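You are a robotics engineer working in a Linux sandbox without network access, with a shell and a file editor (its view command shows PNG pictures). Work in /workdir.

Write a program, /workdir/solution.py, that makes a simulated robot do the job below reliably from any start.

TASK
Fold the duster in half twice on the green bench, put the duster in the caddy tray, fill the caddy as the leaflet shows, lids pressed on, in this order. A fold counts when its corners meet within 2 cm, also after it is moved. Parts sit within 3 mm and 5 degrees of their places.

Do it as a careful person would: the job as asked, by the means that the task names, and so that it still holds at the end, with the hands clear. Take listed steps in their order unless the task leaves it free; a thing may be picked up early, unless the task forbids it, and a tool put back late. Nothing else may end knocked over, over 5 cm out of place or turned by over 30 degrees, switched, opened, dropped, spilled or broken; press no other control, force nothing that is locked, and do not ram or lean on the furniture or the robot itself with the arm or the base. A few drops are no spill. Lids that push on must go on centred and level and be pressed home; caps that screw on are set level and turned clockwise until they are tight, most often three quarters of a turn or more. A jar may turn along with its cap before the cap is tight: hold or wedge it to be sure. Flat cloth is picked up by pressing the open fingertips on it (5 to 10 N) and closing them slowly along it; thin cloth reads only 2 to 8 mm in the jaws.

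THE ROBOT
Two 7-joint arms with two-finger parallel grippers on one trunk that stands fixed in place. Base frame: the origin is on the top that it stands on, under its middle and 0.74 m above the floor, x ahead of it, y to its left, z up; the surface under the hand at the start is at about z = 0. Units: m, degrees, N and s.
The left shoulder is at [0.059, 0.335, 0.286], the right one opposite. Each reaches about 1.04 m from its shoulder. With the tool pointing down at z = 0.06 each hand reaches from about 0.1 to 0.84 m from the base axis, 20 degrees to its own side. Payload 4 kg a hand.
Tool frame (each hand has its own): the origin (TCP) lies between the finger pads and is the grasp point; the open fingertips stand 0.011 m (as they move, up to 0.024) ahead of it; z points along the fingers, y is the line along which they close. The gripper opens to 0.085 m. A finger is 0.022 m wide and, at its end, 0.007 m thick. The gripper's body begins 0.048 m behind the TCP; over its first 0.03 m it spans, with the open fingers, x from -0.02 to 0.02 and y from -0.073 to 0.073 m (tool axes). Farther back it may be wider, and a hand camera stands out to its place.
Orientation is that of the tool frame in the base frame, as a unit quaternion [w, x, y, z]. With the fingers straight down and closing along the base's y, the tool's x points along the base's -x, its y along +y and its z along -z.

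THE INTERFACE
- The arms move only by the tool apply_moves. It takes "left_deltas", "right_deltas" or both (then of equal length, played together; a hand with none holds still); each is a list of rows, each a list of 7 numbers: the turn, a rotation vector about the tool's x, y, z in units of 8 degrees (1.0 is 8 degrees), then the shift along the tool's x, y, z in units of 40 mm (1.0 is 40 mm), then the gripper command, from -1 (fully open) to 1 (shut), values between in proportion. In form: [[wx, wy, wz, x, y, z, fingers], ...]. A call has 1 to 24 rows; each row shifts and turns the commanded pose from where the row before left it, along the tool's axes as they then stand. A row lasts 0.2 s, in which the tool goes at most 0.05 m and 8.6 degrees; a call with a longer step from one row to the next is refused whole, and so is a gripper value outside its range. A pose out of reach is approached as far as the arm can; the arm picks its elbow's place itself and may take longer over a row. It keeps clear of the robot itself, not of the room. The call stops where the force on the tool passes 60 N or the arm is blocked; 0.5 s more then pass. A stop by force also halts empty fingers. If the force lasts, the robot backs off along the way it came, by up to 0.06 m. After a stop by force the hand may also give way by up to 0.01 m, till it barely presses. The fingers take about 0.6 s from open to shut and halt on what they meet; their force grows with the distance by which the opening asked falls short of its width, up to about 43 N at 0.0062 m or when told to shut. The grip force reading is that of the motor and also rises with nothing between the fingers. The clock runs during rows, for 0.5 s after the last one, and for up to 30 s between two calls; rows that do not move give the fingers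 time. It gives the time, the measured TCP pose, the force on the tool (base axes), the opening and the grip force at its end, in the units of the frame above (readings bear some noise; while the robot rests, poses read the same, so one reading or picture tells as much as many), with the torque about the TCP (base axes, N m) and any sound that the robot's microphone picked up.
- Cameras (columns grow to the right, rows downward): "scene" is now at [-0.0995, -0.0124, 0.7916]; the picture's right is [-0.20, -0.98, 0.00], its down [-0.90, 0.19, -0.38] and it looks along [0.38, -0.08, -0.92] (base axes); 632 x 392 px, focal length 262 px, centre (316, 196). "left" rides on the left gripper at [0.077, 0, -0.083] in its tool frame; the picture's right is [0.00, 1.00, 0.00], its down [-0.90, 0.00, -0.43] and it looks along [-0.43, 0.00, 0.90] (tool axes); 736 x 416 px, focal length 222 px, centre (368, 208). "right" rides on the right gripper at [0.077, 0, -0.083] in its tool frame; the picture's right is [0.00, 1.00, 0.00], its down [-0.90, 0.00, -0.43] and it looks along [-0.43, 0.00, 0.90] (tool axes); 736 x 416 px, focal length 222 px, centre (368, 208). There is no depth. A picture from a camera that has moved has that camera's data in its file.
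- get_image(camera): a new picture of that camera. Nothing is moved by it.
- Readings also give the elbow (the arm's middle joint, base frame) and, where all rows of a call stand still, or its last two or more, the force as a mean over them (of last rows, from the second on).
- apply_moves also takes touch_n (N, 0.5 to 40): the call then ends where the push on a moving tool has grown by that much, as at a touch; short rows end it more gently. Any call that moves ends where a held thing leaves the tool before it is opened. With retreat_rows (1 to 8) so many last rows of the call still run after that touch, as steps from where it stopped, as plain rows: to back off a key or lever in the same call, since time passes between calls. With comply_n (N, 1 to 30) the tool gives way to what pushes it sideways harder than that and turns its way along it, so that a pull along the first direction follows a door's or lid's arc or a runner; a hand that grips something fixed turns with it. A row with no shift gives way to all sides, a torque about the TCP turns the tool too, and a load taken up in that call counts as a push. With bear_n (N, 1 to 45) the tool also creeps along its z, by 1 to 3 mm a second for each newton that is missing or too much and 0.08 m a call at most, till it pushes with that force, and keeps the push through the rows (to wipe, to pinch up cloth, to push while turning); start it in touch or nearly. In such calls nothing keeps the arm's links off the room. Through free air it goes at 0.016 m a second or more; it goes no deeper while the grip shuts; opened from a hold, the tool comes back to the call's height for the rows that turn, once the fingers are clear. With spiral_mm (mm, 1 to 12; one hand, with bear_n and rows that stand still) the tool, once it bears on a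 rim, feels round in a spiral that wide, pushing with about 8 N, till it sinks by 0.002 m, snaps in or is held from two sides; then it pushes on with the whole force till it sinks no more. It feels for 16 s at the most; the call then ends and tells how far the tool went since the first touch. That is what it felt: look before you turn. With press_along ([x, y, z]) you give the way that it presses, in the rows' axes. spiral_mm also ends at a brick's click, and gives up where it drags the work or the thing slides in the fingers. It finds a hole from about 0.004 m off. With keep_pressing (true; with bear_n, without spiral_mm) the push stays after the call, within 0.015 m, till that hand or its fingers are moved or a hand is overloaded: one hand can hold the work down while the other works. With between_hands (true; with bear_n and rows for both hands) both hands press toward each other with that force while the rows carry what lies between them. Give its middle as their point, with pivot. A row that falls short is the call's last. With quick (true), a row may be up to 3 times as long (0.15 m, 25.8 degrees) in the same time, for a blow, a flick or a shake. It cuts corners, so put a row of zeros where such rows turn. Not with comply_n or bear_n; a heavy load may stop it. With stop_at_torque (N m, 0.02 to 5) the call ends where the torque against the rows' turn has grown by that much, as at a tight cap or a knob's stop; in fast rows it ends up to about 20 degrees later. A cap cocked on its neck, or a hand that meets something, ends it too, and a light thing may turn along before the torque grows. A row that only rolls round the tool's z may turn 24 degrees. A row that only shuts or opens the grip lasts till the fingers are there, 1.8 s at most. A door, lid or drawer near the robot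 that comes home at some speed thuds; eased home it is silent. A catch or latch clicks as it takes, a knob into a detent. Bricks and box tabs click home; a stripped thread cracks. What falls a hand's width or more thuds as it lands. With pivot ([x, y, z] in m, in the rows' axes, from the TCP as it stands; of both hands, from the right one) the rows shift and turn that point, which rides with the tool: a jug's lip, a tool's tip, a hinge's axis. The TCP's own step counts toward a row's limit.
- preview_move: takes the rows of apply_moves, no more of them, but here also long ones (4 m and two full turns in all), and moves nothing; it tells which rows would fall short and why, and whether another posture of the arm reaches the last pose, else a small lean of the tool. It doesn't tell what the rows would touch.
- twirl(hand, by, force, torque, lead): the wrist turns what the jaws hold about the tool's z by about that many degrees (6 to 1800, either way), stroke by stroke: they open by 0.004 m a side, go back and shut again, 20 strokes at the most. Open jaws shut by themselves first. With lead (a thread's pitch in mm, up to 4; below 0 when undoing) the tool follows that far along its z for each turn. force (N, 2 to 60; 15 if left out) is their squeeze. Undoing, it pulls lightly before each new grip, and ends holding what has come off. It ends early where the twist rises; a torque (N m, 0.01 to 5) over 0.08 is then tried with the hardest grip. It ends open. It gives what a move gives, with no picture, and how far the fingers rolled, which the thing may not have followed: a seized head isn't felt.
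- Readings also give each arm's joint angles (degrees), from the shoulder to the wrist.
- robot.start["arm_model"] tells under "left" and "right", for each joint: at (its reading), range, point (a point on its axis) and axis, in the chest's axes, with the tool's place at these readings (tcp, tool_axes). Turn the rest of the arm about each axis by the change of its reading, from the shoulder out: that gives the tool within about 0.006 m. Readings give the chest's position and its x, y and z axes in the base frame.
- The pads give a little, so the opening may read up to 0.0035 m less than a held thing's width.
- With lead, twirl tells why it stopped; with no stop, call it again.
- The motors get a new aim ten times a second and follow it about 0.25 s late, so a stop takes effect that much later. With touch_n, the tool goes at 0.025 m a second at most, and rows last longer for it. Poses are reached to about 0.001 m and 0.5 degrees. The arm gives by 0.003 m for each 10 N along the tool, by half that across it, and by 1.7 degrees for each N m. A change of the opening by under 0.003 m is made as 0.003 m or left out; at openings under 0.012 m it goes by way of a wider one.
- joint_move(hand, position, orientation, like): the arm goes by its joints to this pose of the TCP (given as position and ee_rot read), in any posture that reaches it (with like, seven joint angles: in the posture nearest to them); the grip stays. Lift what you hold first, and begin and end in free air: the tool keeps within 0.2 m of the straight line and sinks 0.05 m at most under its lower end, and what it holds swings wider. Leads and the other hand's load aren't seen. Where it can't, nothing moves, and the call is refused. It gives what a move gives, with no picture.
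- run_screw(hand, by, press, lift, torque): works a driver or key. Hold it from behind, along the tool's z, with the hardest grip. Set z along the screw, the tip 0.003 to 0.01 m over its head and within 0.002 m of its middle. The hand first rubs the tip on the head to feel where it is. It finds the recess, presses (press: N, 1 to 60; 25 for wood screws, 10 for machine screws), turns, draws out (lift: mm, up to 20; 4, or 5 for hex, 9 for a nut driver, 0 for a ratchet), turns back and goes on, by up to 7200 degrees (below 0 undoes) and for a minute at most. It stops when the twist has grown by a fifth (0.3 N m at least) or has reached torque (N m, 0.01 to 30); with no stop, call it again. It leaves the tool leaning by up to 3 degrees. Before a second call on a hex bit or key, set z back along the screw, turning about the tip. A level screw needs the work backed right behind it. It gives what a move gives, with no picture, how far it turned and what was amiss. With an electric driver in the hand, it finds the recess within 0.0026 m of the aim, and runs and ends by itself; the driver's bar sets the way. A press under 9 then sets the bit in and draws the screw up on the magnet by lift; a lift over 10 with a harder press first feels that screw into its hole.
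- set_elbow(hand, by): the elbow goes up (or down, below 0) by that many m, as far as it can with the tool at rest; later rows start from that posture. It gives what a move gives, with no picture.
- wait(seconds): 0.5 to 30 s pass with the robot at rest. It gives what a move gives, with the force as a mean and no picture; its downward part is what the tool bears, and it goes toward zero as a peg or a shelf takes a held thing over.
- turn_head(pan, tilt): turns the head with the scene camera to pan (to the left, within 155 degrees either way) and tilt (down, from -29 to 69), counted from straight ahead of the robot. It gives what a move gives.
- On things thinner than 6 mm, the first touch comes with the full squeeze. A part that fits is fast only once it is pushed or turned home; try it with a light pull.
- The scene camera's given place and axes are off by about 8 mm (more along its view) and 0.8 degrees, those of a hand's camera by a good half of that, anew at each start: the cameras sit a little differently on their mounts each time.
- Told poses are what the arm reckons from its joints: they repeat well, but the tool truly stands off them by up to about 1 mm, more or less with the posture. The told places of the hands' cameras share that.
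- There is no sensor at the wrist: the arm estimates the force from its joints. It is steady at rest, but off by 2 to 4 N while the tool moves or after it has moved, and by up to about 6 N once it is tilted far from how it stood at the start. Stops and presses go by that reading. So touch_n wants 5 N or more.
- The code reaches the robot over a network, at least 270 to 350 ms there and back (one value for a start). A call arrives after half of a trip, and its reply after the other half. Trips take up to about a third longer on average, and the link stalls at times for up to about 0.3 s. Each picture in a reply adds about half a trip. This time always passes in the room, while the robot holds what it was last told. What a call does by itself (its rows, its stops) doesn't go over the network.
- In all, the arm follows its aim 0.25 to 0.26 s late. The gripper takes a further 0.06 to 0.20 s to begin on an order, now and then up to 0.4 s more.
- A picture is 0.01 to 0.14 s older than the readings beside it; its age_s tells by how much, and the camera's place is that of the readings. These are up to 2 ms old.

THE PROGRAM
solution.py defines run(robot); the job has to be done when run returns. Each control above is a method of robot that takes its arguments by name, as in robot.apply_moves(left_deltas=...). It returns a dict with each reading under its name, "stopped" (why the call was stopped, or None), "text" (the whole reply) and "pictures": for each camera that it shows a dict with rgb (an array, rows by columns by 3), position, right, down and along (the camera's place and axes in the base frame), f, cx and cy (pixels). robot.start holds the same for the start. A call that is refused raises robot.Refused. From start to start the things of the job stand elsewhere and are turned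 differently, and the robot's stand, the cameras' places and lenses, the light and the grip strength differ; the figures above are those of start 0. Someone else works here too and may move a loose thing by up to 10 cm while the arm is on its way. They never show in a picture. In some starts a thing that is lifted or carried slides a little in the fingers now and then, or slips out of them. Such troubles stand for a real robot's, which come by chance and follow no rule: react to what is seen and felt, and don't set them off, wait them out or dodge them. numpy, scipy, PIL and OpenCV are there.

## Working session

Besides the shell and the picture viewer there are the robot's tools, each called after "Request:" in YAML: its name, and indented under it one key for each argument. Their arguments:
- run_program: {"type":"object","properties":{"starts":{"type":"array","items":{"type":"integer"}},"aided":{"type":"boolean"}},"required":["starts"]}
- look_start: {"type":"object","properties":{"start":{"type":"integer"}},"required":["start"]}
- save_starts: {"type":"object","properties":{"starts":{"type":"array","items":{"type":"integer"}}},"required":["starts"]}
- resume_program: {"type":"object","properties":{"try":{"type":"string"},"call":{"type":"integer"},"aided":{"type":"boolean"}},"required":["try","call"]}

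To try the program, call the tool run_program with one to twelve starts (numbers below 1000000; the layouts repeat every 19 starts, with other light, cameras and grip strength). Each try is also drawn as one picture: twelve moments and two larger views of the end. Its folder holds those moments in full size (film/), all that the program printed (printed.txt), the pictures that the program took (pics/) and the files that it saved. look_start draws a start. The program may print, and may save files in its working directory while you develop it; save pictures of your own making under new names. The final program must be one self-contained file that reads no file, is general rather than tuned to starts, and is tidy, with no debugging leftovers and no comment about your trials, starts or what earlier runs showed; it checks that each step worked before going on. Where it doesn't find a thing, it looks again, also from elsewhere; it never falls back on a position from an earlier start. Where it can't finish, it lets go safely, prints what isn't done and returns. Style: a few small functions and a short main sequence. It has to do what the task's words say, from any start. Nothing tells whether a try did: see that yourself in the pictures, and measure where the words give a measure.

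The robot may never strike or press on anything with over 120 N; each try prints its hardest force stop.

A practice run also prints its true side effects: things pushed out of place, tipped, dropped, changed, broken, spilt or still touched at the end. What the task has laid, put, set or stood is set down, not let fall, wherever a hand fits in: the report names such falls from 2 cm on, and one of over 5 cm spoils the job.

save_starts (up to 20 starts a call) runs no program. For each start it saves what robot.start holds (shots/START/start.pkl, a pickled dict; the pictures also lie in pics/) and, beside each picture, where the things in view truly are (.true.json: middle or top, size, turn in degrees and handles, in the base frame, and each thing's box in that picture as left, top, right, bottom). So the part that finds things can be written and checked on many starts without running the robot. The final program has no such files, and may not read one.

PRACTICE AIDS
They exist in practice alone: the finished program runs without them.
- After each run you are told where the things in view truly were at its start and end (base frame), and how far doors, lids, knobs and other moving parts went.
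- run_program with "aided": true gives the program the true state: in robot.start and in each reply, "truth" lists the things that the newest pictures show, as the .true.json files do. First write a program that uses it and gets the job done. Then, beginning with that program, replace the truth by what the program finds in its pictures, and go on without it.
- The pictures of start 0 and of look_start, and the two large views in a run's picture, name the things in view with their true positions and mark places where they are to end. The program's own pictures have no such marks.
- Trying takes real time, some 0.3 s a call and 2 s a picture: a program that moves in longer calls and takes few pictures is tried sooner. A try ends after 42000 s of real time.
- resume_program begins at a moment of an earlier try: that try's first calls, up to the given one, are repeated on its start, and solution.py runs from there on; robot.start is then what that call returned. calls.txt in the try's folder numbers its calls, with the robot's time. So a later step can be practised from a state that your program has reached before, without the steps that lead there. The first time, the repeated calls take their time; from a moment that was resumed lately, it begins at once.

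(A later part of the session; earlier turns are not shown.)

Request:
run_program:
  starts: [0,1,2,3,4,5,6,8,9,10,11,12]
  aided: true

```text
start 0: the program crashed; ended at 28 s after 15 calls; force stops 0; side effects: none; picture: runs/020_start0/film.png
truly, at the start (base frame, m): duster middle [0.365, 0.42, 0.017], its own corners [[0.29, 0.347, 0.012], [0.268, 0.432, 0.014], [0.429, 0.43, 0.001], [0.409, 0.327, 0.001]], 25% lying open; green bench top [0.375, -0.085, 0.0], turned 90.0 degrees; caddy tray top [0.415, -0.028, 0.018], turned 90.0 degrees; small oil bottle middle [0.147, -0.386, 0.015], turned -90.0 degrees; small cleaner bottle middle [0.269, -0.431, 0.015], turned 180.0 degrees; small cream bottle middle [0.278, -0.203, 0.053], turned 119.0 degrees; polish tin middle [0.195, 0.052, 0.022], turned -177.0 degrees; polish tin middle [0.272, -0.048, 0.026], turned 83.0 degrees; shine brush middle [0.187, -0.301, 0.023], turned 127.0 degrees; polish knob middle [0.357, -0.447, 0.014], turned -37.0 degrees; polish lid middle [0.466, -0.357, 0.017], turned 21.0 degrees; polish lid middle [0.201, -0.122, 0.016], turned -10.0 degrees; care caddy middle [0.415, -0.107, 0.026], turned -90.0 degrees; caddy board middle [0.365, -0.155, 0.006], turned -90.0 degrees; caddy leaflet middle [0.664, -0.065, 0.133], turned -93.0 degrees
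truly, at the end (base frame, m): duster middle [0.365, 0.42, 0.017], its own corners [[0.29, 0.347, 0.012], [0.268, 0.432, 0.014], [0.429, 0.43, 0.001], [0.409, 0.327, 0.001]], 25% lying open; green bench top [0.375, -0.085, 0.0], turned 90.0 degrees; caddy tray top [0.415, -0.028, 0.018], turned 90.0 degrees; small oil bottle middle [0.147, -0.386, 0.015], turned -90.0 degrees; small cleaner bottle middle [0.269, -0.431, 0.015], turned 180.0 degrees; small cream bottle middle [0.278, -0.203, 0.053], turned 119.0 degrees; polish tin middle [0.195, 0.052, 0.022], turned -177.0 degrees; polish tin middle [0.272, -0.048, 0.026], turned 83.0 degrees; shine brush middle [0.187, -0.301, 0.023], turned 127.0 degrees; polish knob middle [0.357, -0.447, 0.014], turned -37.0 degrees; polish lid middle [0.466, -0.357, 0.017], turned 21.0 degrees; polish lid middle [0.201, -0.122, 0.016], turned -10.0 degrees; caddy board middle [0.365, -0.155, 0.006], turned -90.0 degrees; care caddy middle [0.415, -0.107, 0.026], turned -90.0 degrees; leather coin purse middle [0.405, 0.596, 0.008], turned -4.0 degrees; balm tin middle [0.275, 0.596, 0.008], turned -85.0 degrees
Traceback (most recent call last):
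  File "solution.py", line 1710, in run
    try: do_duster(rig,prepare(rig))
                       ~~~~~~~^^^^^
  File "solution.py", line 1698, in prepare
    calibrate(rig,HAND,Pi,T,.02); find_leaflet(rig.room,Pi); log('caddy',rig.room.caddy[:3,3],bearing(rig.room.caddy[:3,0]),rig.room.leaflet)
    ~~~~~~~~~^^^^^^^^^^^^^^^^^^^
  File "solution.py", line 788, in calibrate
    values, borne = fit_edges(
                    ~~~~~~~~~^
  File "solution.py", line 727, in fit_edges
    matches = [edge_matches(shape, frame, picture, reach) for (shape, picture), frame in zip(sightings, arrange(values))]
                                                                                                        ~~~~~~~^^^^^^^^
  File "solution.py", line 790, in <lambda>
    lambda v: [p.camera @ inv(drift @ p.camera @ nudge(v[3:])) @ caddy @ slide(v) for p in pictures],
                                                                         ~~~~~^^^
TypeError: slide() missing 3 required positional arguments: 'view', 'spot', and 'goal'

start 1: the program crashed; ended at 27 s after 15 calls; force stops 0; side effects: none; picture: runs/020_start1/film.png
truly, at the start (base frame, m): duster middle [0.391, 0.361, 0.022], its own corners [[0.322, 0.299, 0.005], [0.308, 0.387, 0.001], [0.439, 0.337, 0.025], [0.438, 0.268, 0.001]], 20% lying open; green bench top [0.325, -0.135, 0.0], turned 90.0 degrees; caddy tray top [0.365, -0.078, 0.018], turned 90.0 degrees; small oil bottle middle [0.414, -0.489, 0.015], turned 2.0 degrees; small cleaner bottle middle [0.264, -0.383, 0.053], turned -104.0 degrees; small cream bottle middle [0.31, -0.395, 0.053], turned -90.0 degrees; polish tin middle [0.184, 0.043, 0.021], turned -31.0 degrees; polish tin middle [0.175, -0.051,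 0.026], turned -46.0 degrees; shine brush middle [0.185, -0.407, 0.028], turned -102.0 degrees; polish knob middle [0.26, -0.432, 0.035], turned 76.0 degrees; polish lid middle [0.192, -0.315, 0.017], turned -172.0 degrees; polish lid middle [0.178, -0.169, 0.017], turned -65.0 degrees; caddy leaflet middle [0.593, -0.259, 0.133], turned -90.0 degrees; care caddy middle [0.365, -0.157, 0.026], turned -90.0 degrees; caddy board middle [0.315, -0.205, 0.006], turned -90.0 degrees
truly, at the end (base frame, m): duster middle [0.391, 0.361, 0.022], its own corners [[0.322, 0.299, 0.005], [0.308, 0.387, 0.001], [0.439, 0.337, 0.025], [0.438, 0.268, 0.001]], 20% lying open; green bench top [0.325, -0.135, 0.0], turned 90.0 degrees; caddy tray top [0.365, -0.078, 0.018], turned 90.0 degrees; small oil bottle middle [0.414, -0.489, 0.015], turned 2.0 degrees; small cleaner bottle middle [0.264, -0.383, 0.053], turned -104.0 degrees; small cream bottle middle [0.31, -0.395, 0.053], turned -90.0 degrees; polish tin middle [0.184, 0.043, 0.021], turned -31.0 degrees; polish tin middle [0.175, -0.051, 0.026], turned -46.0 degrees; shine brush middle [0.185, -0.407, 0.028], turned -102.0 degrees; polish knob middle [0.26, -0.432, 0.035], turned 76.0 degrees; polish lid middle [0.192, -0.315, 0.017], turned -172.0 degrees; polish lid middle [0.178, -0.169, 0.017], turned -65.0 degrees; caddy board middle [0.315, -0.205, 0.006], turned -90.0 degrees; care caddy middle [0.365, -0.157, 0.026], turned -90.0 degrees; leather coin purse middle [0.355, 0.546, 0.008], turned -4.0 degrees; balm tin middle [0.225, 0.546, 0.008], turned -85.0 degrees
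Traceback (most recent call last):
  File "solution.py", line 1710, in run
    try: do_duster(rig,prepare(rig))
                       ~~~~~~~^^^^^
  File "solution.py", line 1698, in prepare
    calibrate(rig,HAND,Pi,T,.02); find_leaflet(rig.room,Pi); log('caddy',rig.room.caddy[:3,3],bearing(rig.room.caddy[:3,0]),rig.room.leaflet)
    ~~~~~~~~~^^^^^^^^^^^^^^^^^^^
  File "solution.py", line 788, in calibrate
    values, borne = fit_edges(
                    ~~~~~~~~~^
  File "solution.py", line 727, in fit_edges
    matches = [edge_matches(shape, frame, picture, reach) for (shape, picture), frame in zip(sightings, arrange(values))]
                                                                                                        ~~~~~~~^^^^^^^^
  File "solution.py", line 790, in <lambda>
    lambda v: [p.camera @ inv(drift @ p.camera @ nudge(v[3:])) @ caddy @ slide(v) for p in pictures],
                                                                         ~~~~~^^^
TypeError: slide() missing 3 required positional arguments: 'view', 'spot', and 'goal'

start 2: the program crashed; ended at 24 s after 13 calls; force stops 0; side effects: none; picture: runs/020_start2/film.png
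truly, at the start (base frame, m): duster middle [0.385, 0.302, 0.017], its own corners [[0.294, 0.245, 0.001], [0.292, 0.323, 0.018], [0.478, 0.327, 0.001], [0.452, 0.223, 0.001]], 25% lying open; green bench top [0.375, -0.185, 0.0], turned 90.0 degrees; caddy tray top [0.415, -0.128, 0.018], turned 90.0 degrees; small oil bottle middle [0.335, -0.545, 0.015], turned -1.0 degrees; small cleaner bottle middle [0.305, -0.423, 0.053], turned 77.0 degrees; small cream bottle middle [0.383, -0.432, 0.053], turned -52.0 degrees; polish tin middle [0.213, -0.021, 0.026], turned -177.0 degrees; polish tin middle [0.192, -0.111, 0.021], turned 115.0 degrees; shine brush middle [0.234, -0.507, 0.023], turned 149.0 degrees; polish knob middle [0.413, -0.547, 0.014], turned -157.0 degrees; polish lid middle [0.26, -0.311, 0.017], turned -22.0 degrees; polish lid middle [0.225, -0.192, 0.017], turned -95.0 degrees; care caddy middle [0.415, -0.207, 0.026], turned -90.0 degrees; caddy board middle [0.365, -0.255, 0.006], turned -90.0 degrees; caddy leaflet middle [0.648, -0.245, 0.133], turned -89.0 degrees
truly, at the end (base frame, m): duster middle [0.385, 0.302, 0.017], its own corners [[0.294, 0.245, 0.001], [0.292, 0.323, 0.018], [0.478, 0.327, 0.001], [0.452, 0.223, 0.001]], 25% lying open; green bench top [0.375, -0.185, 0.0], turned 90.0 degrees; caddy tray top [0.415, -0.128, 0.018], turned 90.0 degrees; small oil bottle middle [0.335, -0.545, 0.015], turned -1.0 degrees; small cleaner bottle middle [0.305, -0.423, 0.053], turned 77.0 degrees; small cream bottle middle [0.383, -0.432, 0.053], turned -52.0 degrees; polish tin middle [0.213, -0.021, 0.026], turned -177.0 degrees; polish tin middle [0.192, -0.111, 0.021], turned 115.0 degrees; shine brush middle [0.234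, -0.507, 0.023], turned 149.0 degrees; polish knob middle [0.413, -0.547, 0.014], turned -157.0 degrees; polish lid middle [0.26, -0.311, 0.017], turned -22.0 degrees; polish lid middle [0.225, -0.192, 0.017], turned -95.0 degrees; caddy board middle [0.365, -0.255, 0.006], turned -90.0 degrees; care caddy middle [0.415, -0.207, 0.026], turned -90.0 degrees; leather coin purse middle [0.405, 0.496, 0.008], turned -4.0 degrees; caddy leaflet middle [0.648, -0.245, 0.133], turned -89.0 degrees
Traceback (most recent call last):
  File "solution.py", line 1710, in run
    try: do_duster(rig,prepare(rig))
                       ~~~~~~~^^^^^
  File "solution.py", line 1698, in prepare
    calibrate(rig,HAND,Pi,T,.02); find_leaflet(rig.room,Pi); log('caddy',rig.room.caddy[:3,3],bearing(rig.room.caddy[:3,0]),rig.room.leaflet)
    ~~~~~~~~~^^^^^^^^^^^^^^^^^^^
  File "solution.py", line 788, in calibrate
    values, borne = fit_edges(
                    ~~~~~~~~~^
  File "solution.py", line 727, in fit_edges
    matches = [edge_matches(shape, frame, picture, reach) for (shape, picture), frame in zip(sightings, arrange(values))]
                                                                                                        ~~~~~~~^^^^^^^^
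  File "solution.py", line 790, in <lambda>
    lambda v: [p.camera @ inv(drift @ p.camera @ nudge(v[3:])) @ caddy @ slide(v) for p in pictures],
                                                                         ~~~~~^^^
TypeError: slide() missing 3 required positional arguments: 'view', 'spot', and 'goal'

start 3: the program crashed; ended at 26 s after 15 calls; force stops 0; side effects: none; picture: runs/020_start3/film.png
truly, at the start (base frame, m): duster middle [0.337, 0.361, 0.019], its own corners [[0.265, 0.293, 0.001], [0.25, 0.381, 0.011], [0.421, 0.375, 0.001], [0.403, 0.288, 0.001]], 23% lying open; green bench top [0.325, -0.135, 0.0], turned 90.0 degrees; caddy tray top [0.365, -0.078, 0.018], turned 90.0 degrees; small oil bottle middle [0.47, -0.489, 0.015], turned 2.0 degrees; small cleaner bottle middle [0.212, -0.481, 0.015], turned 0.0 degrees; small cream bottle middle [0.443, -0.368, 0.053], turned 72.0 degrees; polish tin middle [0.2, -0.01, 0.026], turned -90.0 degrees; polish tin middle [0.171, -0.096, 0.026], turned 12.0 degrees; shine brush middle [0.178, -0.351, 0.028], turned -77.0 degrees; polish knob middle [0.381, -0.396, 0.035], turned -117.0 degrees; polish lid middle [0.2, -0.267, 0.017], turned 90.0 degrees; polish lid middle [0.166, -0.17, 0.017], turned 173.0 degrees; care caddy middle [0.365, -0.157, 0.026], turned -90.0 degrees; caddy board middle [0.315, -0.205, 0.006], turned -90.0 degrees; caddy leaflet middle [0.616, -0.127, 0.133], turned -89.0 degrees
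truly, at the end (base frame, m): duster middle [0.337, 0.361, 0.019], its own corners [[0.265, 0.293, 0.001], [0.25, 0.381, 0.011], [0.421, 0.375, 0.001], [0.403, 0.288, 0.001]], 23% lying open; green bench top [0.325, -0.135, 0.0], turned 90.0 degrees; caddy tray top [0.365, -0.078, 0.018], turned 90.0 degrees; small oil bottle middle [0.47, -0.489, 0.015], turned 2.0 degrees; small cleaner bottle middle [0.212, -0.481, 0.015], turned 0.0 degrees; small cream bottle middle [0.443, -0.368, 0.053], turned 72.0 degrees; polish tin middle [0.2, -0.01, 0.026], turned -90.0 degrees; polish tin middle [0.171, -0.096, 0.026], turned 12.0 degrees; shine brush middle [0.178, -0.351, 0.028], turned -77.0 degrees; polish knob middle [0.381, -0.396, 0.035], turned -117.0 degrees; polish lid middle [0.2, -0.267, 0.017], turned 90.0 degrees; polish lid middle [0.166, -0.17, 0.017], turned 173.0 degrees; caddy board middle [0.315, -0.205, 0.006], turned -90.0 degrees; care caddy middle [0.365, -0.157, 0.026], turned -90.0 degrees; leather coin purse middle [0.355, 0.546, 0.008], turned -4.0 degrees; balm tin middle [0.225, 0.546, 0.008], turned -85.0 degrees
Traceback (most recent call last):
  File "solution.py", line 1710, in run
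    try: do_duster(rig,prepare(rig))
                       ~~~~~~~^^^^^
  File "solution.py", line 1698, in prepare
    calibrate(rig,HAND,Pi,T,.02); find_leaflet(rig.room,Pi); log('caddy',rig.room.caddy[:3,3],bearing(rig.room.caddy[:3,0]),rig.room.leaflet)
    ~~~~~~~~~^^^^^^^^^^^^^^^^^^^
  File "solution.py", line 788, in calibrate
    values, borne = fit_edges(
                    ~~~~~~~~~^
  File "solution.py", line 727, in fit_edges
    matches = [edge_matches(shape, frame, picture, reach) for (shape, picture), frame in zip(sightings, arrange(values))]
                                                                                                        ~~~~~~~^^^^^^^^
  File "solution.py", line 790, in <lambda>
    lambda v: [p.camera @ inv(drift @ p.camera @ nudge(v[3:])) @ caddy @ slide(v) for p in pictures],
                                                                         ~~~~~^^^
TypeError: slide() missing 3 required positional arguments: 'view', 'spot', and 'goal'

start 4: the program crashed; ended at 39 s after 17 calls; force stops 0; side effects: none; picture: runs/020_start4/film.png
truly, at the start (base frame, m): duster middle [0.388, 0.344, 0.018], its own corners [[0.303, 0.277, 0.014], [0.295, 0.354, 0.008], [0.446, 0.356, 0.001], [0.433, 0.251, 0.001]], 21% lying open; green bench top [0.375, -0.135, 0.0], turned 90.0 degrees; caddy tray top [0.415, -0.078, 0.018], turned 90.0 degrees; small oil bottle middle [0.364, -0.49, 0.015], turned 2.0 degrees; small cleaner bottle middle [0.482, -0.374, 0.053], turned 83.0 degrees; small cream bottle middle [0.434, -0.481, 0.015], turned -1.0 degrees; polish tin middle [0.222, 0.009, 0.026], turned -70.0 degrees; polish tin middle [0.329, -0.39, 0.026], turned -174.0 degrees; shine brush middle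 [0.206, -0.412, 0.028], turned 162.0 degrees; polish knob middle [0.495, -0.502, 0.014], turned 0.0 degrees; polish lid middle [0.21, -0.311, 0.017], turned 163.0 degrees; polish lid middle [0.25, -0.181, 0.017], turned 90.0 degrees; caddy leaflet middle [0.661, -0.147, 0.133], turned -88.0 degrees; care caddy middle [0.415, -0.157, 0.026], turned -90.0 degrees; caddy board middle [0.365, -0.205, 0.006], turned -90.0 degrees
truly, at the end (base frame, m): duster middle [0.388, 0.344, 0.018], its own corners [[0.303, 0.277, 0.014], [0.295, 0.354, 0.008], [0.446, 0.356, 0.001], [0.433, 0.251, 0.001]], 21% lying open; green bench top [0.375, -0.135, 0.0], turned 90.0 degrees; caddy tray top [0.415, -0.078, 0.018], turned 90.0 degrees; small oil bottle middle [0.364, -0.49, 0.015], turned 2.0 degrees; small cleaner bottle middle [0.482, -0.374, 0.053], turned 83.0 degrees; small cream bottle middle [0.434, -0.481, 0.015], turned -1.0 degrees; polish tin middle [0.222, 0.009, 0.026], turned -70.0 degrees; polish tin middle [0.329, -0.39, 0.026], turned -174.0 degrees; shine brush middle [0.206, -0.412, 0.028], turned 162.0 degrees; polish knob middle [0.495, -0.502, 0.014], turned 0.0 degrees; polish lid middle [0.21, -0.311, 0.017], turned 163.0 degrees; polish lid middle [0.25, -0.181, 0.017], turned 90.0 degrees; caddy board middle [0.365, -0.205, 0.006], turned -90.0 degrees; care caddy middle [0.415, -0.157, 0.026], turned -90.0 degrees; leather coin purse middle [0.405, 0.546, 0.008], turned -4.0 degrees; balm tin middle [0.275, 0.546, 0.008], turned -85.0 degrees
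Traceback (most recent call last):
  File "solution.py", line 1710, in run
    try: do_duster(rig,prepare(rig))
                       ~~~~~~~^^^^^
  File "solution.py", line 1698, in prepare
    calibrate(rig,HAND,Pi,T,.02); find_leaflet(rig.room,Pi); log('caddy',rig.room.caddy[:3,3],bearing(rig.room.caddy[:3,0]),rig.room.leaflet)
    ~~~~~~~~~^^^^^^^^^^^^^^^^^^^
  File "solution.py", line 788, in calibrate
    values, borne = fit_edges(
                    ~~~~~~~~~^
  File "solution.py", line 727, in fit_edges
    matches = [edge_matches(shape, frame, picture, reach) for (shape, picture), frame in zip(sightings, arrange(values))]
                                                                                                        ~~~~~~~^^^^^^^^
  File "solution.py", line 790, in <lambda>
    lambda v: [p.camera @ inv(drift @ p.camera @ nudge(v[3:])) @ caddy @ slide(v) for p in pictures],
                                                                         ~~~~~^^^
TypeError: slide() missing 3 required positional arguments: 'view', 'spot', and 'goal'

start 5: the program crashed; ended at 34 s after 14 calls; force stops 0; side effects: none; picture: runs/020_start5/film.png
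truly, at the start (base frame, m): duster middle [0.403, 0.285, 0.016], its own corners [[0.307, 0.26, 0.001], [0.335, 0.347, 0.01], [0.473, 0.258, 0.001], [0.415, 0.185, 0.001]], 25% lying open; green bench top [0.375, -0.185, 0.0], turned 90.0 degrees; caddy tray top [0.415, -0.128, 0.018], turned 90.0 degrees; small oil bottle middle [0.269, -0.388, 0.053], turned 101.0 degrees; small cleaner bottle middle [0.571, -0.509, 0.015], turned -112.0 degrees; small cream bottle middle [0.47, -0.549, 0.015], turned -179.0 degrees; polish tin middle [0.208, -0.05, 0.026], turned -23.0 degrees; polish tin middle [0.192, -0.128, 0.021], turned -96.0 degrees; shine brush middle [0.194, -0.45, 0.025], turned 162.0 degrees; polish knob middle [0.315, -0.553, 0.014], turned -170.0 degrees; polish lid middle [0.228, -0.31, 0.017], turned 36.0 degrees; polish lid middle [0.25, -0.231, 0.017], turned 90.0 degrees; caddy leaflet middle [0.666, -0.244, 0.133], turned -91.0 degrees; care caddy middle [0.415, -0.207, 0.026], turned -90.0 degrees; caddy board middle [0.365, -0.255, 0.006], turned -90.0 degrees
truly, at the end (base frame, m): duster middle [0.403, 0.285, 0.016], its own corners [[0.307, 0.26, 0.001], [0.335, 0.347, 0.01], [0.473, 0.258, 0.001], [0.415, 0.185, 0.001]], 25% lying open; green bench top [0.375, -0.185, 0.0], turned 90.0 degrees; caddy tray top [0.415, -0.128, 0.018], turned 90.0 degrees; small oil bottle middle [0.269, -0.388, 0.053], turned 101.0 degrees; small cleaner bottle middle [0.571, -0.509, 0.015], turned -112.0 degrees; small cream bottle middle [0.47, -0.549, 0.015], turned -179.0 degrees; polish tin middle [0.208, -0.05, 0.026], turned -23.0 degrees; polish tin middle [0.192, -0.128, 0.021], turned -96.0 degrees; shine brush middle [0.194, -0.45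, 0.025], turned 162.0 degrees; polish knob middle [0.315, -0.553, 0.014], turned -170.0 degrees; polish lid middle [0.228, -0.31, 0.017], turned 36.0 degrees; polish lid middle [0.25, -0.231, 0.017], turned 90.0 degrees; caddy board middle [0.365, -0.255, 0.006], turned -90.0 degrees; care caddy middle [0.415, -0.207, 0.026], turned -90.0 degrees; leather coin purse middle [0.405, 0.496, 0.008], turned -4.0 degrees; balm tin middle [0.275, 0.496, 0.008], turned -85.0 degrees
Traceback (most recent call last):
  File "solution.py", line 1710, in run
    try: do_duster(rig,prepare(rig))
                       ~~~~~~~^^^^^
  File "solution.py", line 1698, in prepare
    calibrate(rig,HAND,Pi,T,.02); find_leaflet(rig.room,Pi); log('caddy',rig.room.caddy[:3,3],bearing(rig.room.caddy[:3,0]),rig.room.leaflet)
    ~~~~~~~~~^^^^^^^^^^^^^^^^^^^
  File "solution.py", line 788, in calibrate
    values, borne = fit_edges(
                    ~~~~~~~~~^
  File "solution.py", line 727, in fit_edges
    matches = [edge_matches(shape, frame, picture, reach) for (shape, picture), frame in zip(sightings, arrange(values))]
                                                                                                        ~~~~~~~^^^^^^^^
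  File "solution.py", line 790, in <lambda>
    lambda v: [p.camera @ inv(drift @ p.camera @ nudge(v[3:])) @ caddy @ slide(v) for p in pictures],
                                                                         ~~~~~^^^
TypeError: slide() missing 3 required positional arguments: 'view', 'spot', and 'goal'

start 6: the program crashed; ended at 38 s after 15 calls; force stops 0; side effects: none; picture: runs/020_start6/film.png
truly, at the start (base frame, m): duster middle [0.351, 0.312, 0.018], its own corners [[0.27, 0.253, 0.003], [0.262, 0.338, 0.017], [0.457, 0.339, 0.001], [0.426, 0.237, 0.001]], 25% lying open; green bench top [0.375, -0.185, 0.0], turned 90.0 degrees; caddy tray top [0.415, -0.128, 0.018], turned 90.0 degrees; small cleaner bottle middle [0.213, -0.439, 0.053], turned -131.0 degrees; small cream bottle middle [0.378, -0.417, 0.053], turned -77.0 degrees; polish tin middle [0.216, -0.031, 0.026], turned -171.0 degrees; polish tin middle [0.275, -0.105, 0.026], turned -167.0 degrees; shine brush middle [0.443, -0.52, 0.014], turned 6.0 degrees; polish knob middle [0.312, -0.48, 0.035], turned 154.0 degrees; polish lid middle [0.24, -0.338, 0.017], turned 67.0 degrees; polish lid middle [0.2, -0.24, 0.015], turned 103.0 degrees; caddy board middle [0.365, -0.255, 0.006], turned -90.0 degrees; care caddy middle [0.415, -0.207, 0.026], turned -90.0 degrees; caddy leaflet middle [0.652, -0.183, 0.133], turned -89.0 degrees
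truly, at the end (base frame, m): duster middle [0.351, 0.312, 0.018], its own corners [[0.27, 0.253, 0.003], [0.262, 0.338, 0.017], [0.457, 0.339, 0.001], [0.426, 0.237, 0.001]], 25% lying open; green bench top [0.375, -0.185, 0.0], turned 90.0 degrees; caddy tray top [0.415, -0.128, 0.018], turned 90.0 degrees; small oil bottle middle [0.218, -0.531, 0.015], turned 0.0 degrees; small cleaner bottle middle [0.213, -0.439, 0.053], turned -131.0 degrees; small cream bottle middle [0.378, -0.417, 0.053], turned -77.0 degrees; polish tin middle [0.216, -0.031, 0.026], turned -171.0 degrees; polish tin middle [0.275, -0.105, 0.026], turned -167.0 degrees; shine brush middle [0.443, -0.52, 0.014], turned 6.0 degrees; polish knob middle [0.312, -0.48, 0.035], turned 154.0 degrees; polish lid middle [0.24, -0.338, 0.017], turned 67.0 degrees; polish lid middle [0.2, -0.24, 0.015], turned 103.0 degrees; caddy board middle [0.365, -0.255, 0.006], turned -90.0 degrees; care caddy middle [0.415, -0.207, 0.026], turned -90.0 degrees; leather coin purse middle [0.405, 0.496, 0.008], turned -4.0 degrees; balm tin middle [0.275, 0.496, 0.008], turned -85.0 degrees
truly, parts that move: brown mailer right inner wall turns from 90 (shut) to 0 (open) degrees: 0 at the start, 0 to 0 on the way, 0 at the end
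Traceback (most recent call last):
  File "solution.py", line 1710, in run
    try: do_duster(rig,prepare(rig))
                       ~~~~~~~^^^^^
  File "solution.py", line 1698, in prepare
    calibrate(rig,HAND,Pi,T,.02); find_leaflet(rig.room,Pi); log('caddy',rig.room.caddy[:3,3],bearing(rig.room.caddy[:3,0]),rig.room.leaflet)
    ~~~~~~~~~^^^^^^^^^^^^^^^^^^^
  File "solution.py", line 788, in calibrate
    values, borne = fit_edges(
                    ~~~~~~~~~^
  File "solution.py", line 727, in fit_edges
    matches = [edge_matches(shape, frame, picture, reach) for (shape, picture), frame in zip(sightings, arrange(values))]
                                                                                                        ~~~~~~~^^^^^^^^
  File "solution.py", line 790, in <lambda>
    lambda v: [p.camera @ inv(drift @ p.camera @ nudge(v[3:])) @ caddy @ slide(v) for p in pictures],
                                                                         ~~~~~^^^
TypeError: slide() missing 3 required positional arguments: 'view', 'spot', and 'goal'

start 8: the program crashed; ended at 24 s after 14 calls; force stops 0; side effects: none; picture: runs/020_start8/film.png
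truly, at the start (base frame, m): duster middle [0.329, 0.331, 0.017], its own corners [[0.239, 0.271, 0.006], [0.24, 0.351, 0.009], [0.41, 0.35, 0.001], [0.349, 0.234, 0.001]], 25% lying open; green bench top [0.375, -0.185, 0.0], turned 90.0 degrees; caddy tray top [0.415, -0.128, 0.018], turned 90.0 degrees; small oil bottle middle [0.452, -0.418, 0.053], turned -179.0 degrees; small cleaner bottle middle [0.504, -0.44, 0.053], turned -78.0 degrees; small cream bottle middle [0.315, -0.532, 0.015], turned -176.0 degrees; polish tin middle [0.256, -0.041, 0.026], turned -117.0 degrees; polish tin middle [0.25, -0.145, 0.026], turned -90.0 degrees; shine brush middle [0.165, -0.433, 0.014], turned 77.0 degrees; polish knob middle [0.373, -0.43, 0.035], turned 89.0 degrees; polish lid middle [0.221, -0.317, 0.017], turned -162.0 degrees; polish lid middle [0.214, -0.237, 0.017], turned 175.0 degrees; care caddy middle [0.415, -0.207, 0.026], turned -90.0 degrees; caddy board middle [0.365, -0.255, 0.006], turned -90.0 degrees; caddy leaflet middle [0.675, -0.188, 0.133], turned -90.0 degrees
truly, at the end (base frame, m): duster middle [0.329, 0.331, 0.017], its own corners [[0.239, 0.271, 0.006], [0.24, 0.351, 0.009], [0.41, 0.35, 0.001], [0.349, 0.234, 0.001]], 25% lying open; green bench top [0.375, -0.185, 0.0], turned 90.0 degrees; caddy tray top [0.415, -0.128, 0.018], turned 90.0 degrees; small oil bottle middle [0.452, -0.418, 0.053], turned -179.0 degrees; small cleaner bottle middle [0.504, -0.44, 0.053], turned -78.0 degrees; small cream bottle middle [0.315, -0.532, 0.015], turned -176.0 degrees; polish tin middle [0.256, -0.041, 0.026], turned -117.0 degrees; polish tin middle [0.25, -0.145, 0.026], turned -90.0 degrees; shine brush middle [0.165, -0.433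, 0.014], turned 77.0 degrees; polish knob middle [0.373, -0.43, 0.035], turned 89.0 degrees; polish lid middle [0.221, -0.317, 0.017], turned -162.0 degrees; polish lid middle [0.214, -0.237, 0.017], turned 175.0 degrees; caddy board middle [0.365, -0.255, 0.006], turned -90.0 degrees; care caddy middle [0.415, -0.207, 0.026], turned -90.0 degrees; leather coin purse middle [0.405, 0.496, 0.008], turned -4.0 degrees; balm tin middle [0.275, 0.496, 0.008], turned -85.0 degrees
Traceback (most recent call last):
  File "solution.py", line 1710, in run
    try: do_duster(rig,prepare(rig))
                       ~~~~~~~^^^^^
  File "solution.py", line 1698, in prepare
    calibrate(rig,HAND,Pi,T,.02); find_leaflet(rig.room,Pi); log('caddy',rig.room.caddy[:3,3],bearing(rig.room.caddy[:3,0]),rig.room.leaflet)
    ~~~~~~~~~^^^^^^^^^^^^^^^^^^^
  File "solution.py", line 788, in calibrate
    values, borne = fit_edges(
                    ~~~~~~~~~^
  File "solution.py", line 727, in fit_edges
    matches = [edge_matches(shape, frame, picture, reach) for (shape, picture), frame in zip(sightings, arrange(values))]
                                                                                                        ~~~~~~~^^^^^^^^
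  File "solution.py", line 790, in <lambda>
    lambda v: [p.camera @ inv(drift @ p.camera @ nudge(v[3:])) @ caddy @ slide(v) for p in pictures],
                                                                         ~~~~~^^^
TypeError: slide() missing 3 required positional arguments: 'view', 'spot', and 'goal'

start 9: the program crashed; ended at 57 s after 17 calls; force stops 0; side effects: none; picture: runs/020_start9/film.png
truly, at the start (base frame, m): duster middle [0.386, 0.369, 0.02], its own corners [[0.314, 0.285, 0.023], [0.292, 0.362, 0.003], [0.452, 0.376, 0.001], [0.446, 0.29, 0.001]], 22% lying open; green bench top [0.325, -0.135, 0.0], turned 90.0 degrees; caddy tray top [0.365, -0.078, 0.018], turned 90.0 degrees; small oil bottle middle [0.375, -0.395, 0.053], turned -90.0 degrees; small cleaner bottle middle [0.304, -0.398, 0.053], turned 67.0 degrees; small cream bottle middle [0.253, -0.502, 0.015], turned 0.0 degrees; polish tin middle [0.163, 0.011, 0.026], turned -155.0 degrees; polish tin middle [0.192, -0.105, 0.026], turned 150.0 degrees; shine brush middle [0.139, -0.432, 0.024], turned -153.0 degrees; polish knob middle [0.451, -0.387, 0.035], turned 124.0 degrees; polish lid middle [0.2, -0.267, 0.017], turned 90.0 degrees; polish lid middle [0.2, -0.181, 0.017], turned 90.0 degrees; care caddy middle [0.365, -0.157, 0.026], turned -90.0 degrees; caddy board middle [0.315, -0.205, 0.006], turned -90.0 degrees; caddy leaflet middle [0.613, -0.191, 0.133], turned -88.0 degrees
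truly, at the end (base frame, m): duster middle [0.386, 0.369, 0.02], its own corners [[0.314, 0.285, 0.023], [0.292, 0.362, 0.003], [0.452, 0.376, 0.001], [0.446, 0.29, 0.001]], 22% lying open; green bench top [0.325, -0.135, 0.0], turned 90.0 degrees; caddy tray top [0.365, -0.078, 0.018], turned 90.0 degrees; small oil bottle middle [0.375, -0.395, 0.053], turned -90.0 degrees; small cleaner bottle middle [0.304, -0.398, 0.053], turned 67.0 degrees; small cream bottle middle [0.253, -0.502, 0.015], turned 0.0 degrees; polish tin middle [0.163, 0.011, 0.026], turned -155.0 degrees; polish tin middle [0.192, -0.105, 0.026], turned 150.0 degrees; shine brush middle [0.139, -0.432, 0.024], turned -153.0 degrees; polish knob middle [0.451, -0.387, 0.035], turned 124.0 degrees; polish lid middle [0.2, -0.267, 0.017], turned 90.0 degrees; polish lid middle [0.2, -0.181, 0.017], turned 90.0 degrees; caddy board middle [0.315, -0.205, 0.006], turned -90.0 degrees; care caddy middle [0.365, -0.157, 0.026], turned -90.0 degrees; leather coin purse middle [0.355, 0.546, 0.008], turned -4.0 degrees; balm tin middle [0.225, 0.546, 0.008], turned -85.0 degrees
Traceback (most recent call last):
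  File "solution.py", line 1710, in run
    try: do_duster(rig,prepare(rig))
                       ~~~~~~~^^^^^
  File "solution.py", line 1698, in prepare
    calibrate(rig,HAND,Pi,T,.02); find_leaflet(rig.room,Pi); log('caddy',rig.room.caddy[:3,3],bearing(rig.room.caddy[:3,0]),rig.room.leaflet)
    ~~~~~~~~~^^^^^^^^^^^^^^^^^^^
  File "solution.py", line 788, in calibrate
    values, borne = fit_edges(
                    ~~~~~~~~~^
  File "solution.py", line 727, in fit_edges
    matches = [edge_matches(shape, frame, picture, reach) for (shape, picture), frame in zip(sightings, arrange(values))]
                                                                                                        ~~~~~~~^^^^^^^^
  File "solution.py", line 790, in <lambda>
    lambda v: [p.camera @ inv(drift @ p.camera @ nudge(v[3:])) @ caddy @ slide(v) for p in pictures],
                                                                         ~~~~~^^^
TypeError: slide() missing 3 required positional arguments: 'view', 'spot', and 'goal'

start 10: the program crashed; ended at 22 s after 13 calls; force stops 0; side effects: none; picture: runs/020_start10/film.png
truly, at the start (base frame, m): duster middle [0.441, 0.405, 0.019], its own corners [[0.345, 0.358, 0.005], [0.352, 0.431, 0.021], [0.513, 0.407, 0.001], [0.47, 0.313, 0.001]], 22% lying open; green bench top [0.375, -0.085, 0.0], turned 90.0 degrees; caddy tray top [0.415, -0.028, 0.018], turned 90.0 degrees; small oil bottle middle [0.475, -0.448, 0.015], turned -1.0 degrees; small cleaner bottle middle [0.471, -0.32, 0.053], turned -169.0 degrees; small cream bottle middle [0.401, -0.351, 0.053], turned 106.0 degrees; polish tin middle [0.228, 0.046, 0.026], turned 33.0 degrees; polish tin middle [0.195, -0.053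, 0.022], turned -79.0 degrees; shine brush middle [0.222, -0.296, 0.028], turned 14.0 degrees; polish knob middle [0.265, -0.365, 0.035], turned 45.0 degrees; polish lid middle [0.199, -0.215, 0.015], turned -52.0 degrees; polish lid middle [0.208, -0.129, 0.017], turned -83.0 degrees; caddy leaflet middle [0.66, -0.137, 0.133], turned -85.0 degrees; care caddy middle [0.415, -0.107, 0.026], turned -90.0 degrees; caddy board middle [0.365, -0.155, 0.006], turned -90.0 degrees; leather coin purse middle [0.405, 0.596, 0.008], turned -4.0 degrees
truly, at the end (base frame, m): duster middle [0.441, 0.405, 0.019], its own corners [[0.345, 0.358, 0.005], [0.352, 0.431, 0.021], [0.513, 0.407, 0.001], [0.47, 0.313, 0.001]], 22% lying open; green bench top [0.375, -0.085, 0.0], turned 90.0 degrees; caddy tray top [0.415, -0.028, 0.018], turned 90.0 degrees; small oil bottle middle [0.475, -0.448, 0.015], turned -1.0 degrees; small cleaner bottle middle [0.471, -0.32, 0.053], turned -169.0 degrees; small cream bottle middle [0.401, -0.351, 0.053], turned 106.0 degrees; polish tin middle [0.228, 0.046, 0.026], turned 33.0 degrees; polish tin middle [0.195, -0.053, 0.022], turned -79.0 degrees; shine brush middle [0.222, -0.296, 0.028], turned 14.0 degrees; polish knob middle [0.265, -0.365, 0.035], turned 45.0 degrees; polish lid middle [0.199, -0.215, 0.015], turned -52.0 degrees; polish lid middle [0.208, -0.129, 0.017], turned -83.0 degrees; caddy board middle [0.365, -0.155, 0.006], turned -90.0 degrees; care caddy middle [0.415, -0.107, 0.026], turned -90.0 degrees; leather coin purse middle [0.405, 0.596, 0.008], turned -4.0 degrees; balm tin middle [0.275, 0.596, 0.008], turned -85.0 degrees
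Traceback (most recent call last):
  File "solution.py", line 1710, in run
    try: do_duster(rig,prepare(rig))
                       ~~~~~~~^^^^^
  File "solution.py", line 1698, in prepare
    calibrate(rig,HAND,Pi,T,.02); find_leaflet(rig.room,Pi); log('caddy',rig.room.caddy[:3,3],bearing(rig.room.caddy[:3,0]),rig.room.leaflet)
    ~~~~~~~~~^^^^^^^^^^^^^^^^^^^
  File "solution.py", line 788, in calibrate
    values, borne = fit_edges(
                    ~~~~~~~~~^
  File "solution.py", line 727, in fit_edges
    matches = [edge_matches(shape, frame, picture, reach) for (shape, picture), frame in zip(sightings, arrange(values))]
                                                                                                        ~~~~~~~^^^^^^^^
  File "solution.py", line 790, in <lambda>
    lambda v: [p.camera @ inv(drift @ p.camera @ nudge(v[3:])) @ caddy @ slide(v) for p in pictures],
                                                                         ~~~~~^^^
TypeError: slide() missing 3 required positional arguments: 'view', 'spot', and 'goal'

start 11: the program crashed; ended at 54 s after 17 calls; force stops 0; side effects: none; picture: runs/020_start11/film.png
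truly, at the start (base frame, m): duster middle [0.379, 0.326, 0.018], its own corners [[0.305, 0.291, 0.001], [0.297, 0.373, 0.004], [0.428, 0.318, 0.001], [0.387, 0.228, 0.001]], 25% lying open; green bench top [0.325, -0.135, 0.0], turned 90.0 degrees; caddy tray top [0.365, -0.078, 0.018], turned 90.0 degrees; small oil bottle middle [0.445, -0.493, 0.015], turned -1.0 degrees; small cleaner bottle middle [0.375, -0.374, 0.053], turned 85.0 degrees; small cream bottle middle [0.338, -0.421, 0.053], turned -10.0 degrees; polish tin middle [0.2, -0.01, 0.026], turned -90.0 degrees; polish tin middle [0.2, -0.095, 0.026], turned -90.0 degrees; shine brush middle [0.157, -0.412, 0.028], turned 84.0 degrees; polish knob middle [0.271, -0.419, 0.035], turned 89.0 degrees; polish lid middle [0.188, -0.288, 0.017], turned -101.0 degrees; polish lid middle [0.171, -0.174, 0.017], turned 169.0 degrees; caddy leaflet middle [0.609, -0.125, 0.133], turned -85.0 degrees; care caddy middle [0.365, -0.157, 0.026], turned -90.0 degrees; caddy board middle [0.315, -0.205, 0.006], turned -90.0 degrees
truly, at the end (base frame, m): duster middle [0.379, 0.326, 0.018], its own corners [[0.305, 0.291, 0.001], [0.297, 0.373, 0.004], [0.428, 0.318, 0.001], [0.387, 0.228, 0.001]], 25% lying open; green bench top [0.325, -0.135, 0.0], turned 90.0 degrees; caddy tray top [0.365, -0.078, 0.018], turned 90.0 degrees; small oil bottle middle [0.445, -0.493, 0.015], turned -1.0 degrees; small cleaner bottle middle [0.375, -0.374, 0.053], turned 85.0 degrees; small cream bottle middle [0.338, -0.421, 0.053], turned -10.0 degrees; polish tin middle [0.2, -0.01, 0.026], turned -90.0 degrees; polish tin middle [0.2, -0.095, 0.026], turned -90.0 degrees; shine brush middle [0.157, -0.412, 0.028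], turned 84.0 degrees; polish knob middle [0.271, -0.419, 0.035], turned 89.0 degrees; polish lid middle [0.188, -0.288, 0.017], turned -101.0 degrees; polish lid middle [0.171, -0.174, 0.017], turned 169.0 degrees; caddy board middle [0.315, -0.205, 0.006], turned -90.0 degrees; care caddy middle [0.365, -0.157, 0.026], turned -90.0 degrees; leather coin purse middle [0.355, 0.546, 0.008], turned -4.0 degrees; balm tin middle [0.225, 0.546, 0.008], turned -85.0 degrees
Traceback (most recent call last):
  File "solution.py", line 1710, in run
    try: do_duster(rig,prepare(rig))
                       ~~~~~~~^^^^^
  File "solution.py", line 1698, in prepare
    calibrate(rig,HAND,Pi,T,.02); find_leaflet(rig.room,Pi); log('caddy',rig.room.caddy[:3,3],bearing(rig.room.caddy[:3,0]),rig.room.leaflet)
    ~~~~~~~~~^^^^^^^^^^^^^^^^^^^
  File "solution.py", line 788, in calibrate
    values, borne = fit_edges(
                    ~~~~~~~~~^
  File "solution.py", line 727, in fit_edges
    matches = [edge_matches(shape, frame, picture, reach) for (shape, picture), frame in zip(sightings, arrange(values))]
                                                                                                        ~~~~~~~^^^^^^^^
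  File "solution.py", line 790, in <lambda>
    lambda v: [p.camera @ inv(drift @ p.camera @ nudge(v[3:])) @ caddy @ slide(v) for p in pictures],
                                                                         ~~~~~^^^
TypeError: slide() missing 3 required positional arguments: 'view', 'spot', and 'goal'

start 12: the program crashed; ended at 26 s after 14 calls; force stops 0; side effects: none; picture: runs/020_start12/film.png
truly, at the start (base frame, m): duster middle [0.398, 0.289, 0.018], its own corners [[0.33, 0.22, 0.01], [0.308, 0.315, 0.005], [0.453, 0.268, 0.025], [0.455, 0.212, 0.001]], 21% lying open; green bench top [0.375, -0.185, 0.0], turned 90.0 degrees; caddy tray top [0.415, -0.128, 0.018], turned 90.0 degrees; small oil bottle middle [0.221, -0.546, 0.015], turned 180.0 degrees; small cleaner bottle middle [0.499, -0.549, 0.015], turned -180.0 degrees; small cream bottle middle [0.346, -0.538, 0.015], turned 178.0 degrees; polish tin middle [0.25, -0.06, 0.026], turned -90.0 degrees; polish tin middle [0.25, -0.145, 0.026], turned -90.0 degrees; shine brush middle [0.237, -0.427, 0.028], turned -90.0 degrees; polish knob middle [0.409, -0.53, 0.014], turned 6.0 degrees; polish lid middle [0.218, -0.314, 0.017], turned 170.0 degrees; polish lid middle [0.219, -0.219, 0.017], turned 100.0 degrees; caddy leaflet middle [0.649, -0.196, 0.133], turned -88.0 degrees; caddy board middle [0.365, -0.255, 0.006], turned -90.0 degrees; care caddy middle [0.415, -0.207, 0.026], turned -90.0 degrees
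truly, at the end (base frame, m): duster middle [0.398, 0.289, 0.018], its own corners [[0.33, 0.22, 0.01], [0.308, 0.315, 0.005], [0.453, 0.268, 0.025], [0.455, 0.212, 0.001]], 21% lying open; green bench top [0.375, -0.185, 0.0], turned 90.0 degrees; caddy tray top [0.415, -0.128, 0.018], turned 90.0 degrees; small oil bottle middle [0.221, -0.546, 0.015], turned 180.0 degrees; small cleaner bottle middle [0.499, -0.549, 0.015], turned -180.0 degrees; small cream bottle middle [0.346, -0.538, 0.015], turned 178.0 degrees; polish tin middle [0.25, -0.06, 0.026], turned -90.0 degrees; polish tin middle [0.25, -0.145, 0.026], turned -90.0 degrees; shine brush middle [0.237, -0.427, 0.028], turned -90.0 degrees; polish knob middle [0.409, -0.53, 0.014], turned 6.0 degrees; polish lid middle [0.218, -0.314, 0.017], turned 170.0 degrees; polish lid middle [0.219, -0.219, 0.017], turned 100.0 degrees; caddy board middle [0.365, -0.255, 0.006], turned -90.0 degrees; care caddy middle [0.415, -0.207, 0.026], turned -90.0 degrees; leather coin purse middle [0.405, 0.496, 0.008], turned -4.0 degrees; balm tin middle [0.275, 0.496, 0.008], turned -85.0 degrees
Traceback (most recent call last):
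  File "solution.py", line 1710, in run
    try: do_duster(rig,prepare(rig))
                       ~~~~~~~^^^^^
  File "solution.py", line 1698, in prepare
    calibrate(rig,HAND,Pi,T,.02); find_leaflet(rig.room,Pi); log('caddy',rig.room.caddy[:3,3],bearing(rig.room.caddy[:3,0]),rig.room.leaflet)
    ~~~~~~~~~^^^^^^^^^^^^^^^^^^^
  File "solution.py", line 788, in calibrate
    values, borne = fit_edges(
                    ~~~~~~~~~^
  File "solution.py", line 727, in fit_edges
    matches = [edge_matches(shape, frame, picture, reach) for (shape, picture), frame in zip(sightings, arrange(values))]
                                                                                                        ~~~~~~~^^^^^^^^
  File "solution.py", line 790, in <lambda>
    lambda v: [p.camera @ inv(drift @ p.camera @ nudge(v[3:])) @ caddy @ slide(v) for p in pictures],
                                                                         ~~~~~^^^
TypeError: slide() missing 3 required positional arguments: 'view', 'spot', and 'goal'
```

```bash
cd /workdir; for s in 0 1 2 3 4 5 6 8 9 10 11 12; do dev/lg.sh 020 $s 170 | grep -E "VIEW|TROUBLE|END|^[0-9]+ \{|pinched [0-9]+ \[\(|regrip" | sed -E 's/^  pinched [0-9]+/   p/' ; done
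```

```text
0 {'stow': 'ridge'}
1 {'stow': 'edge','stow_inset': 0.02,'stow_open': 0.05,'sweep': 0.025}
2 {'stow': 'ridge','stow_inset': 0.024,'stow_open': 0.055}
3 {'stow': 'edge','stow_inset': 0.02,'stow_open': 0.05,'sweep': 0.025}
4 {'stow': 'ridge'}
5 {'stow': 'keep'}
6 {'stow': 'edge','stow_inset': 0.02,'stow_open': 0.05,'sweep': 0.025}
8 {'stow': 'ridge','stow_inset': 0.024,'stow_open': 0.055}
9 {'stow': 'ridge','stow_inset': 0.024,'stow_open': 0.055}
10 {'stow': 'ridge'}
11 {'stow': 'edge','stow_inset': 0.02,'stow_open': 0.05,'sweep': 0.025}
12 {'stow': 'keep'}
```

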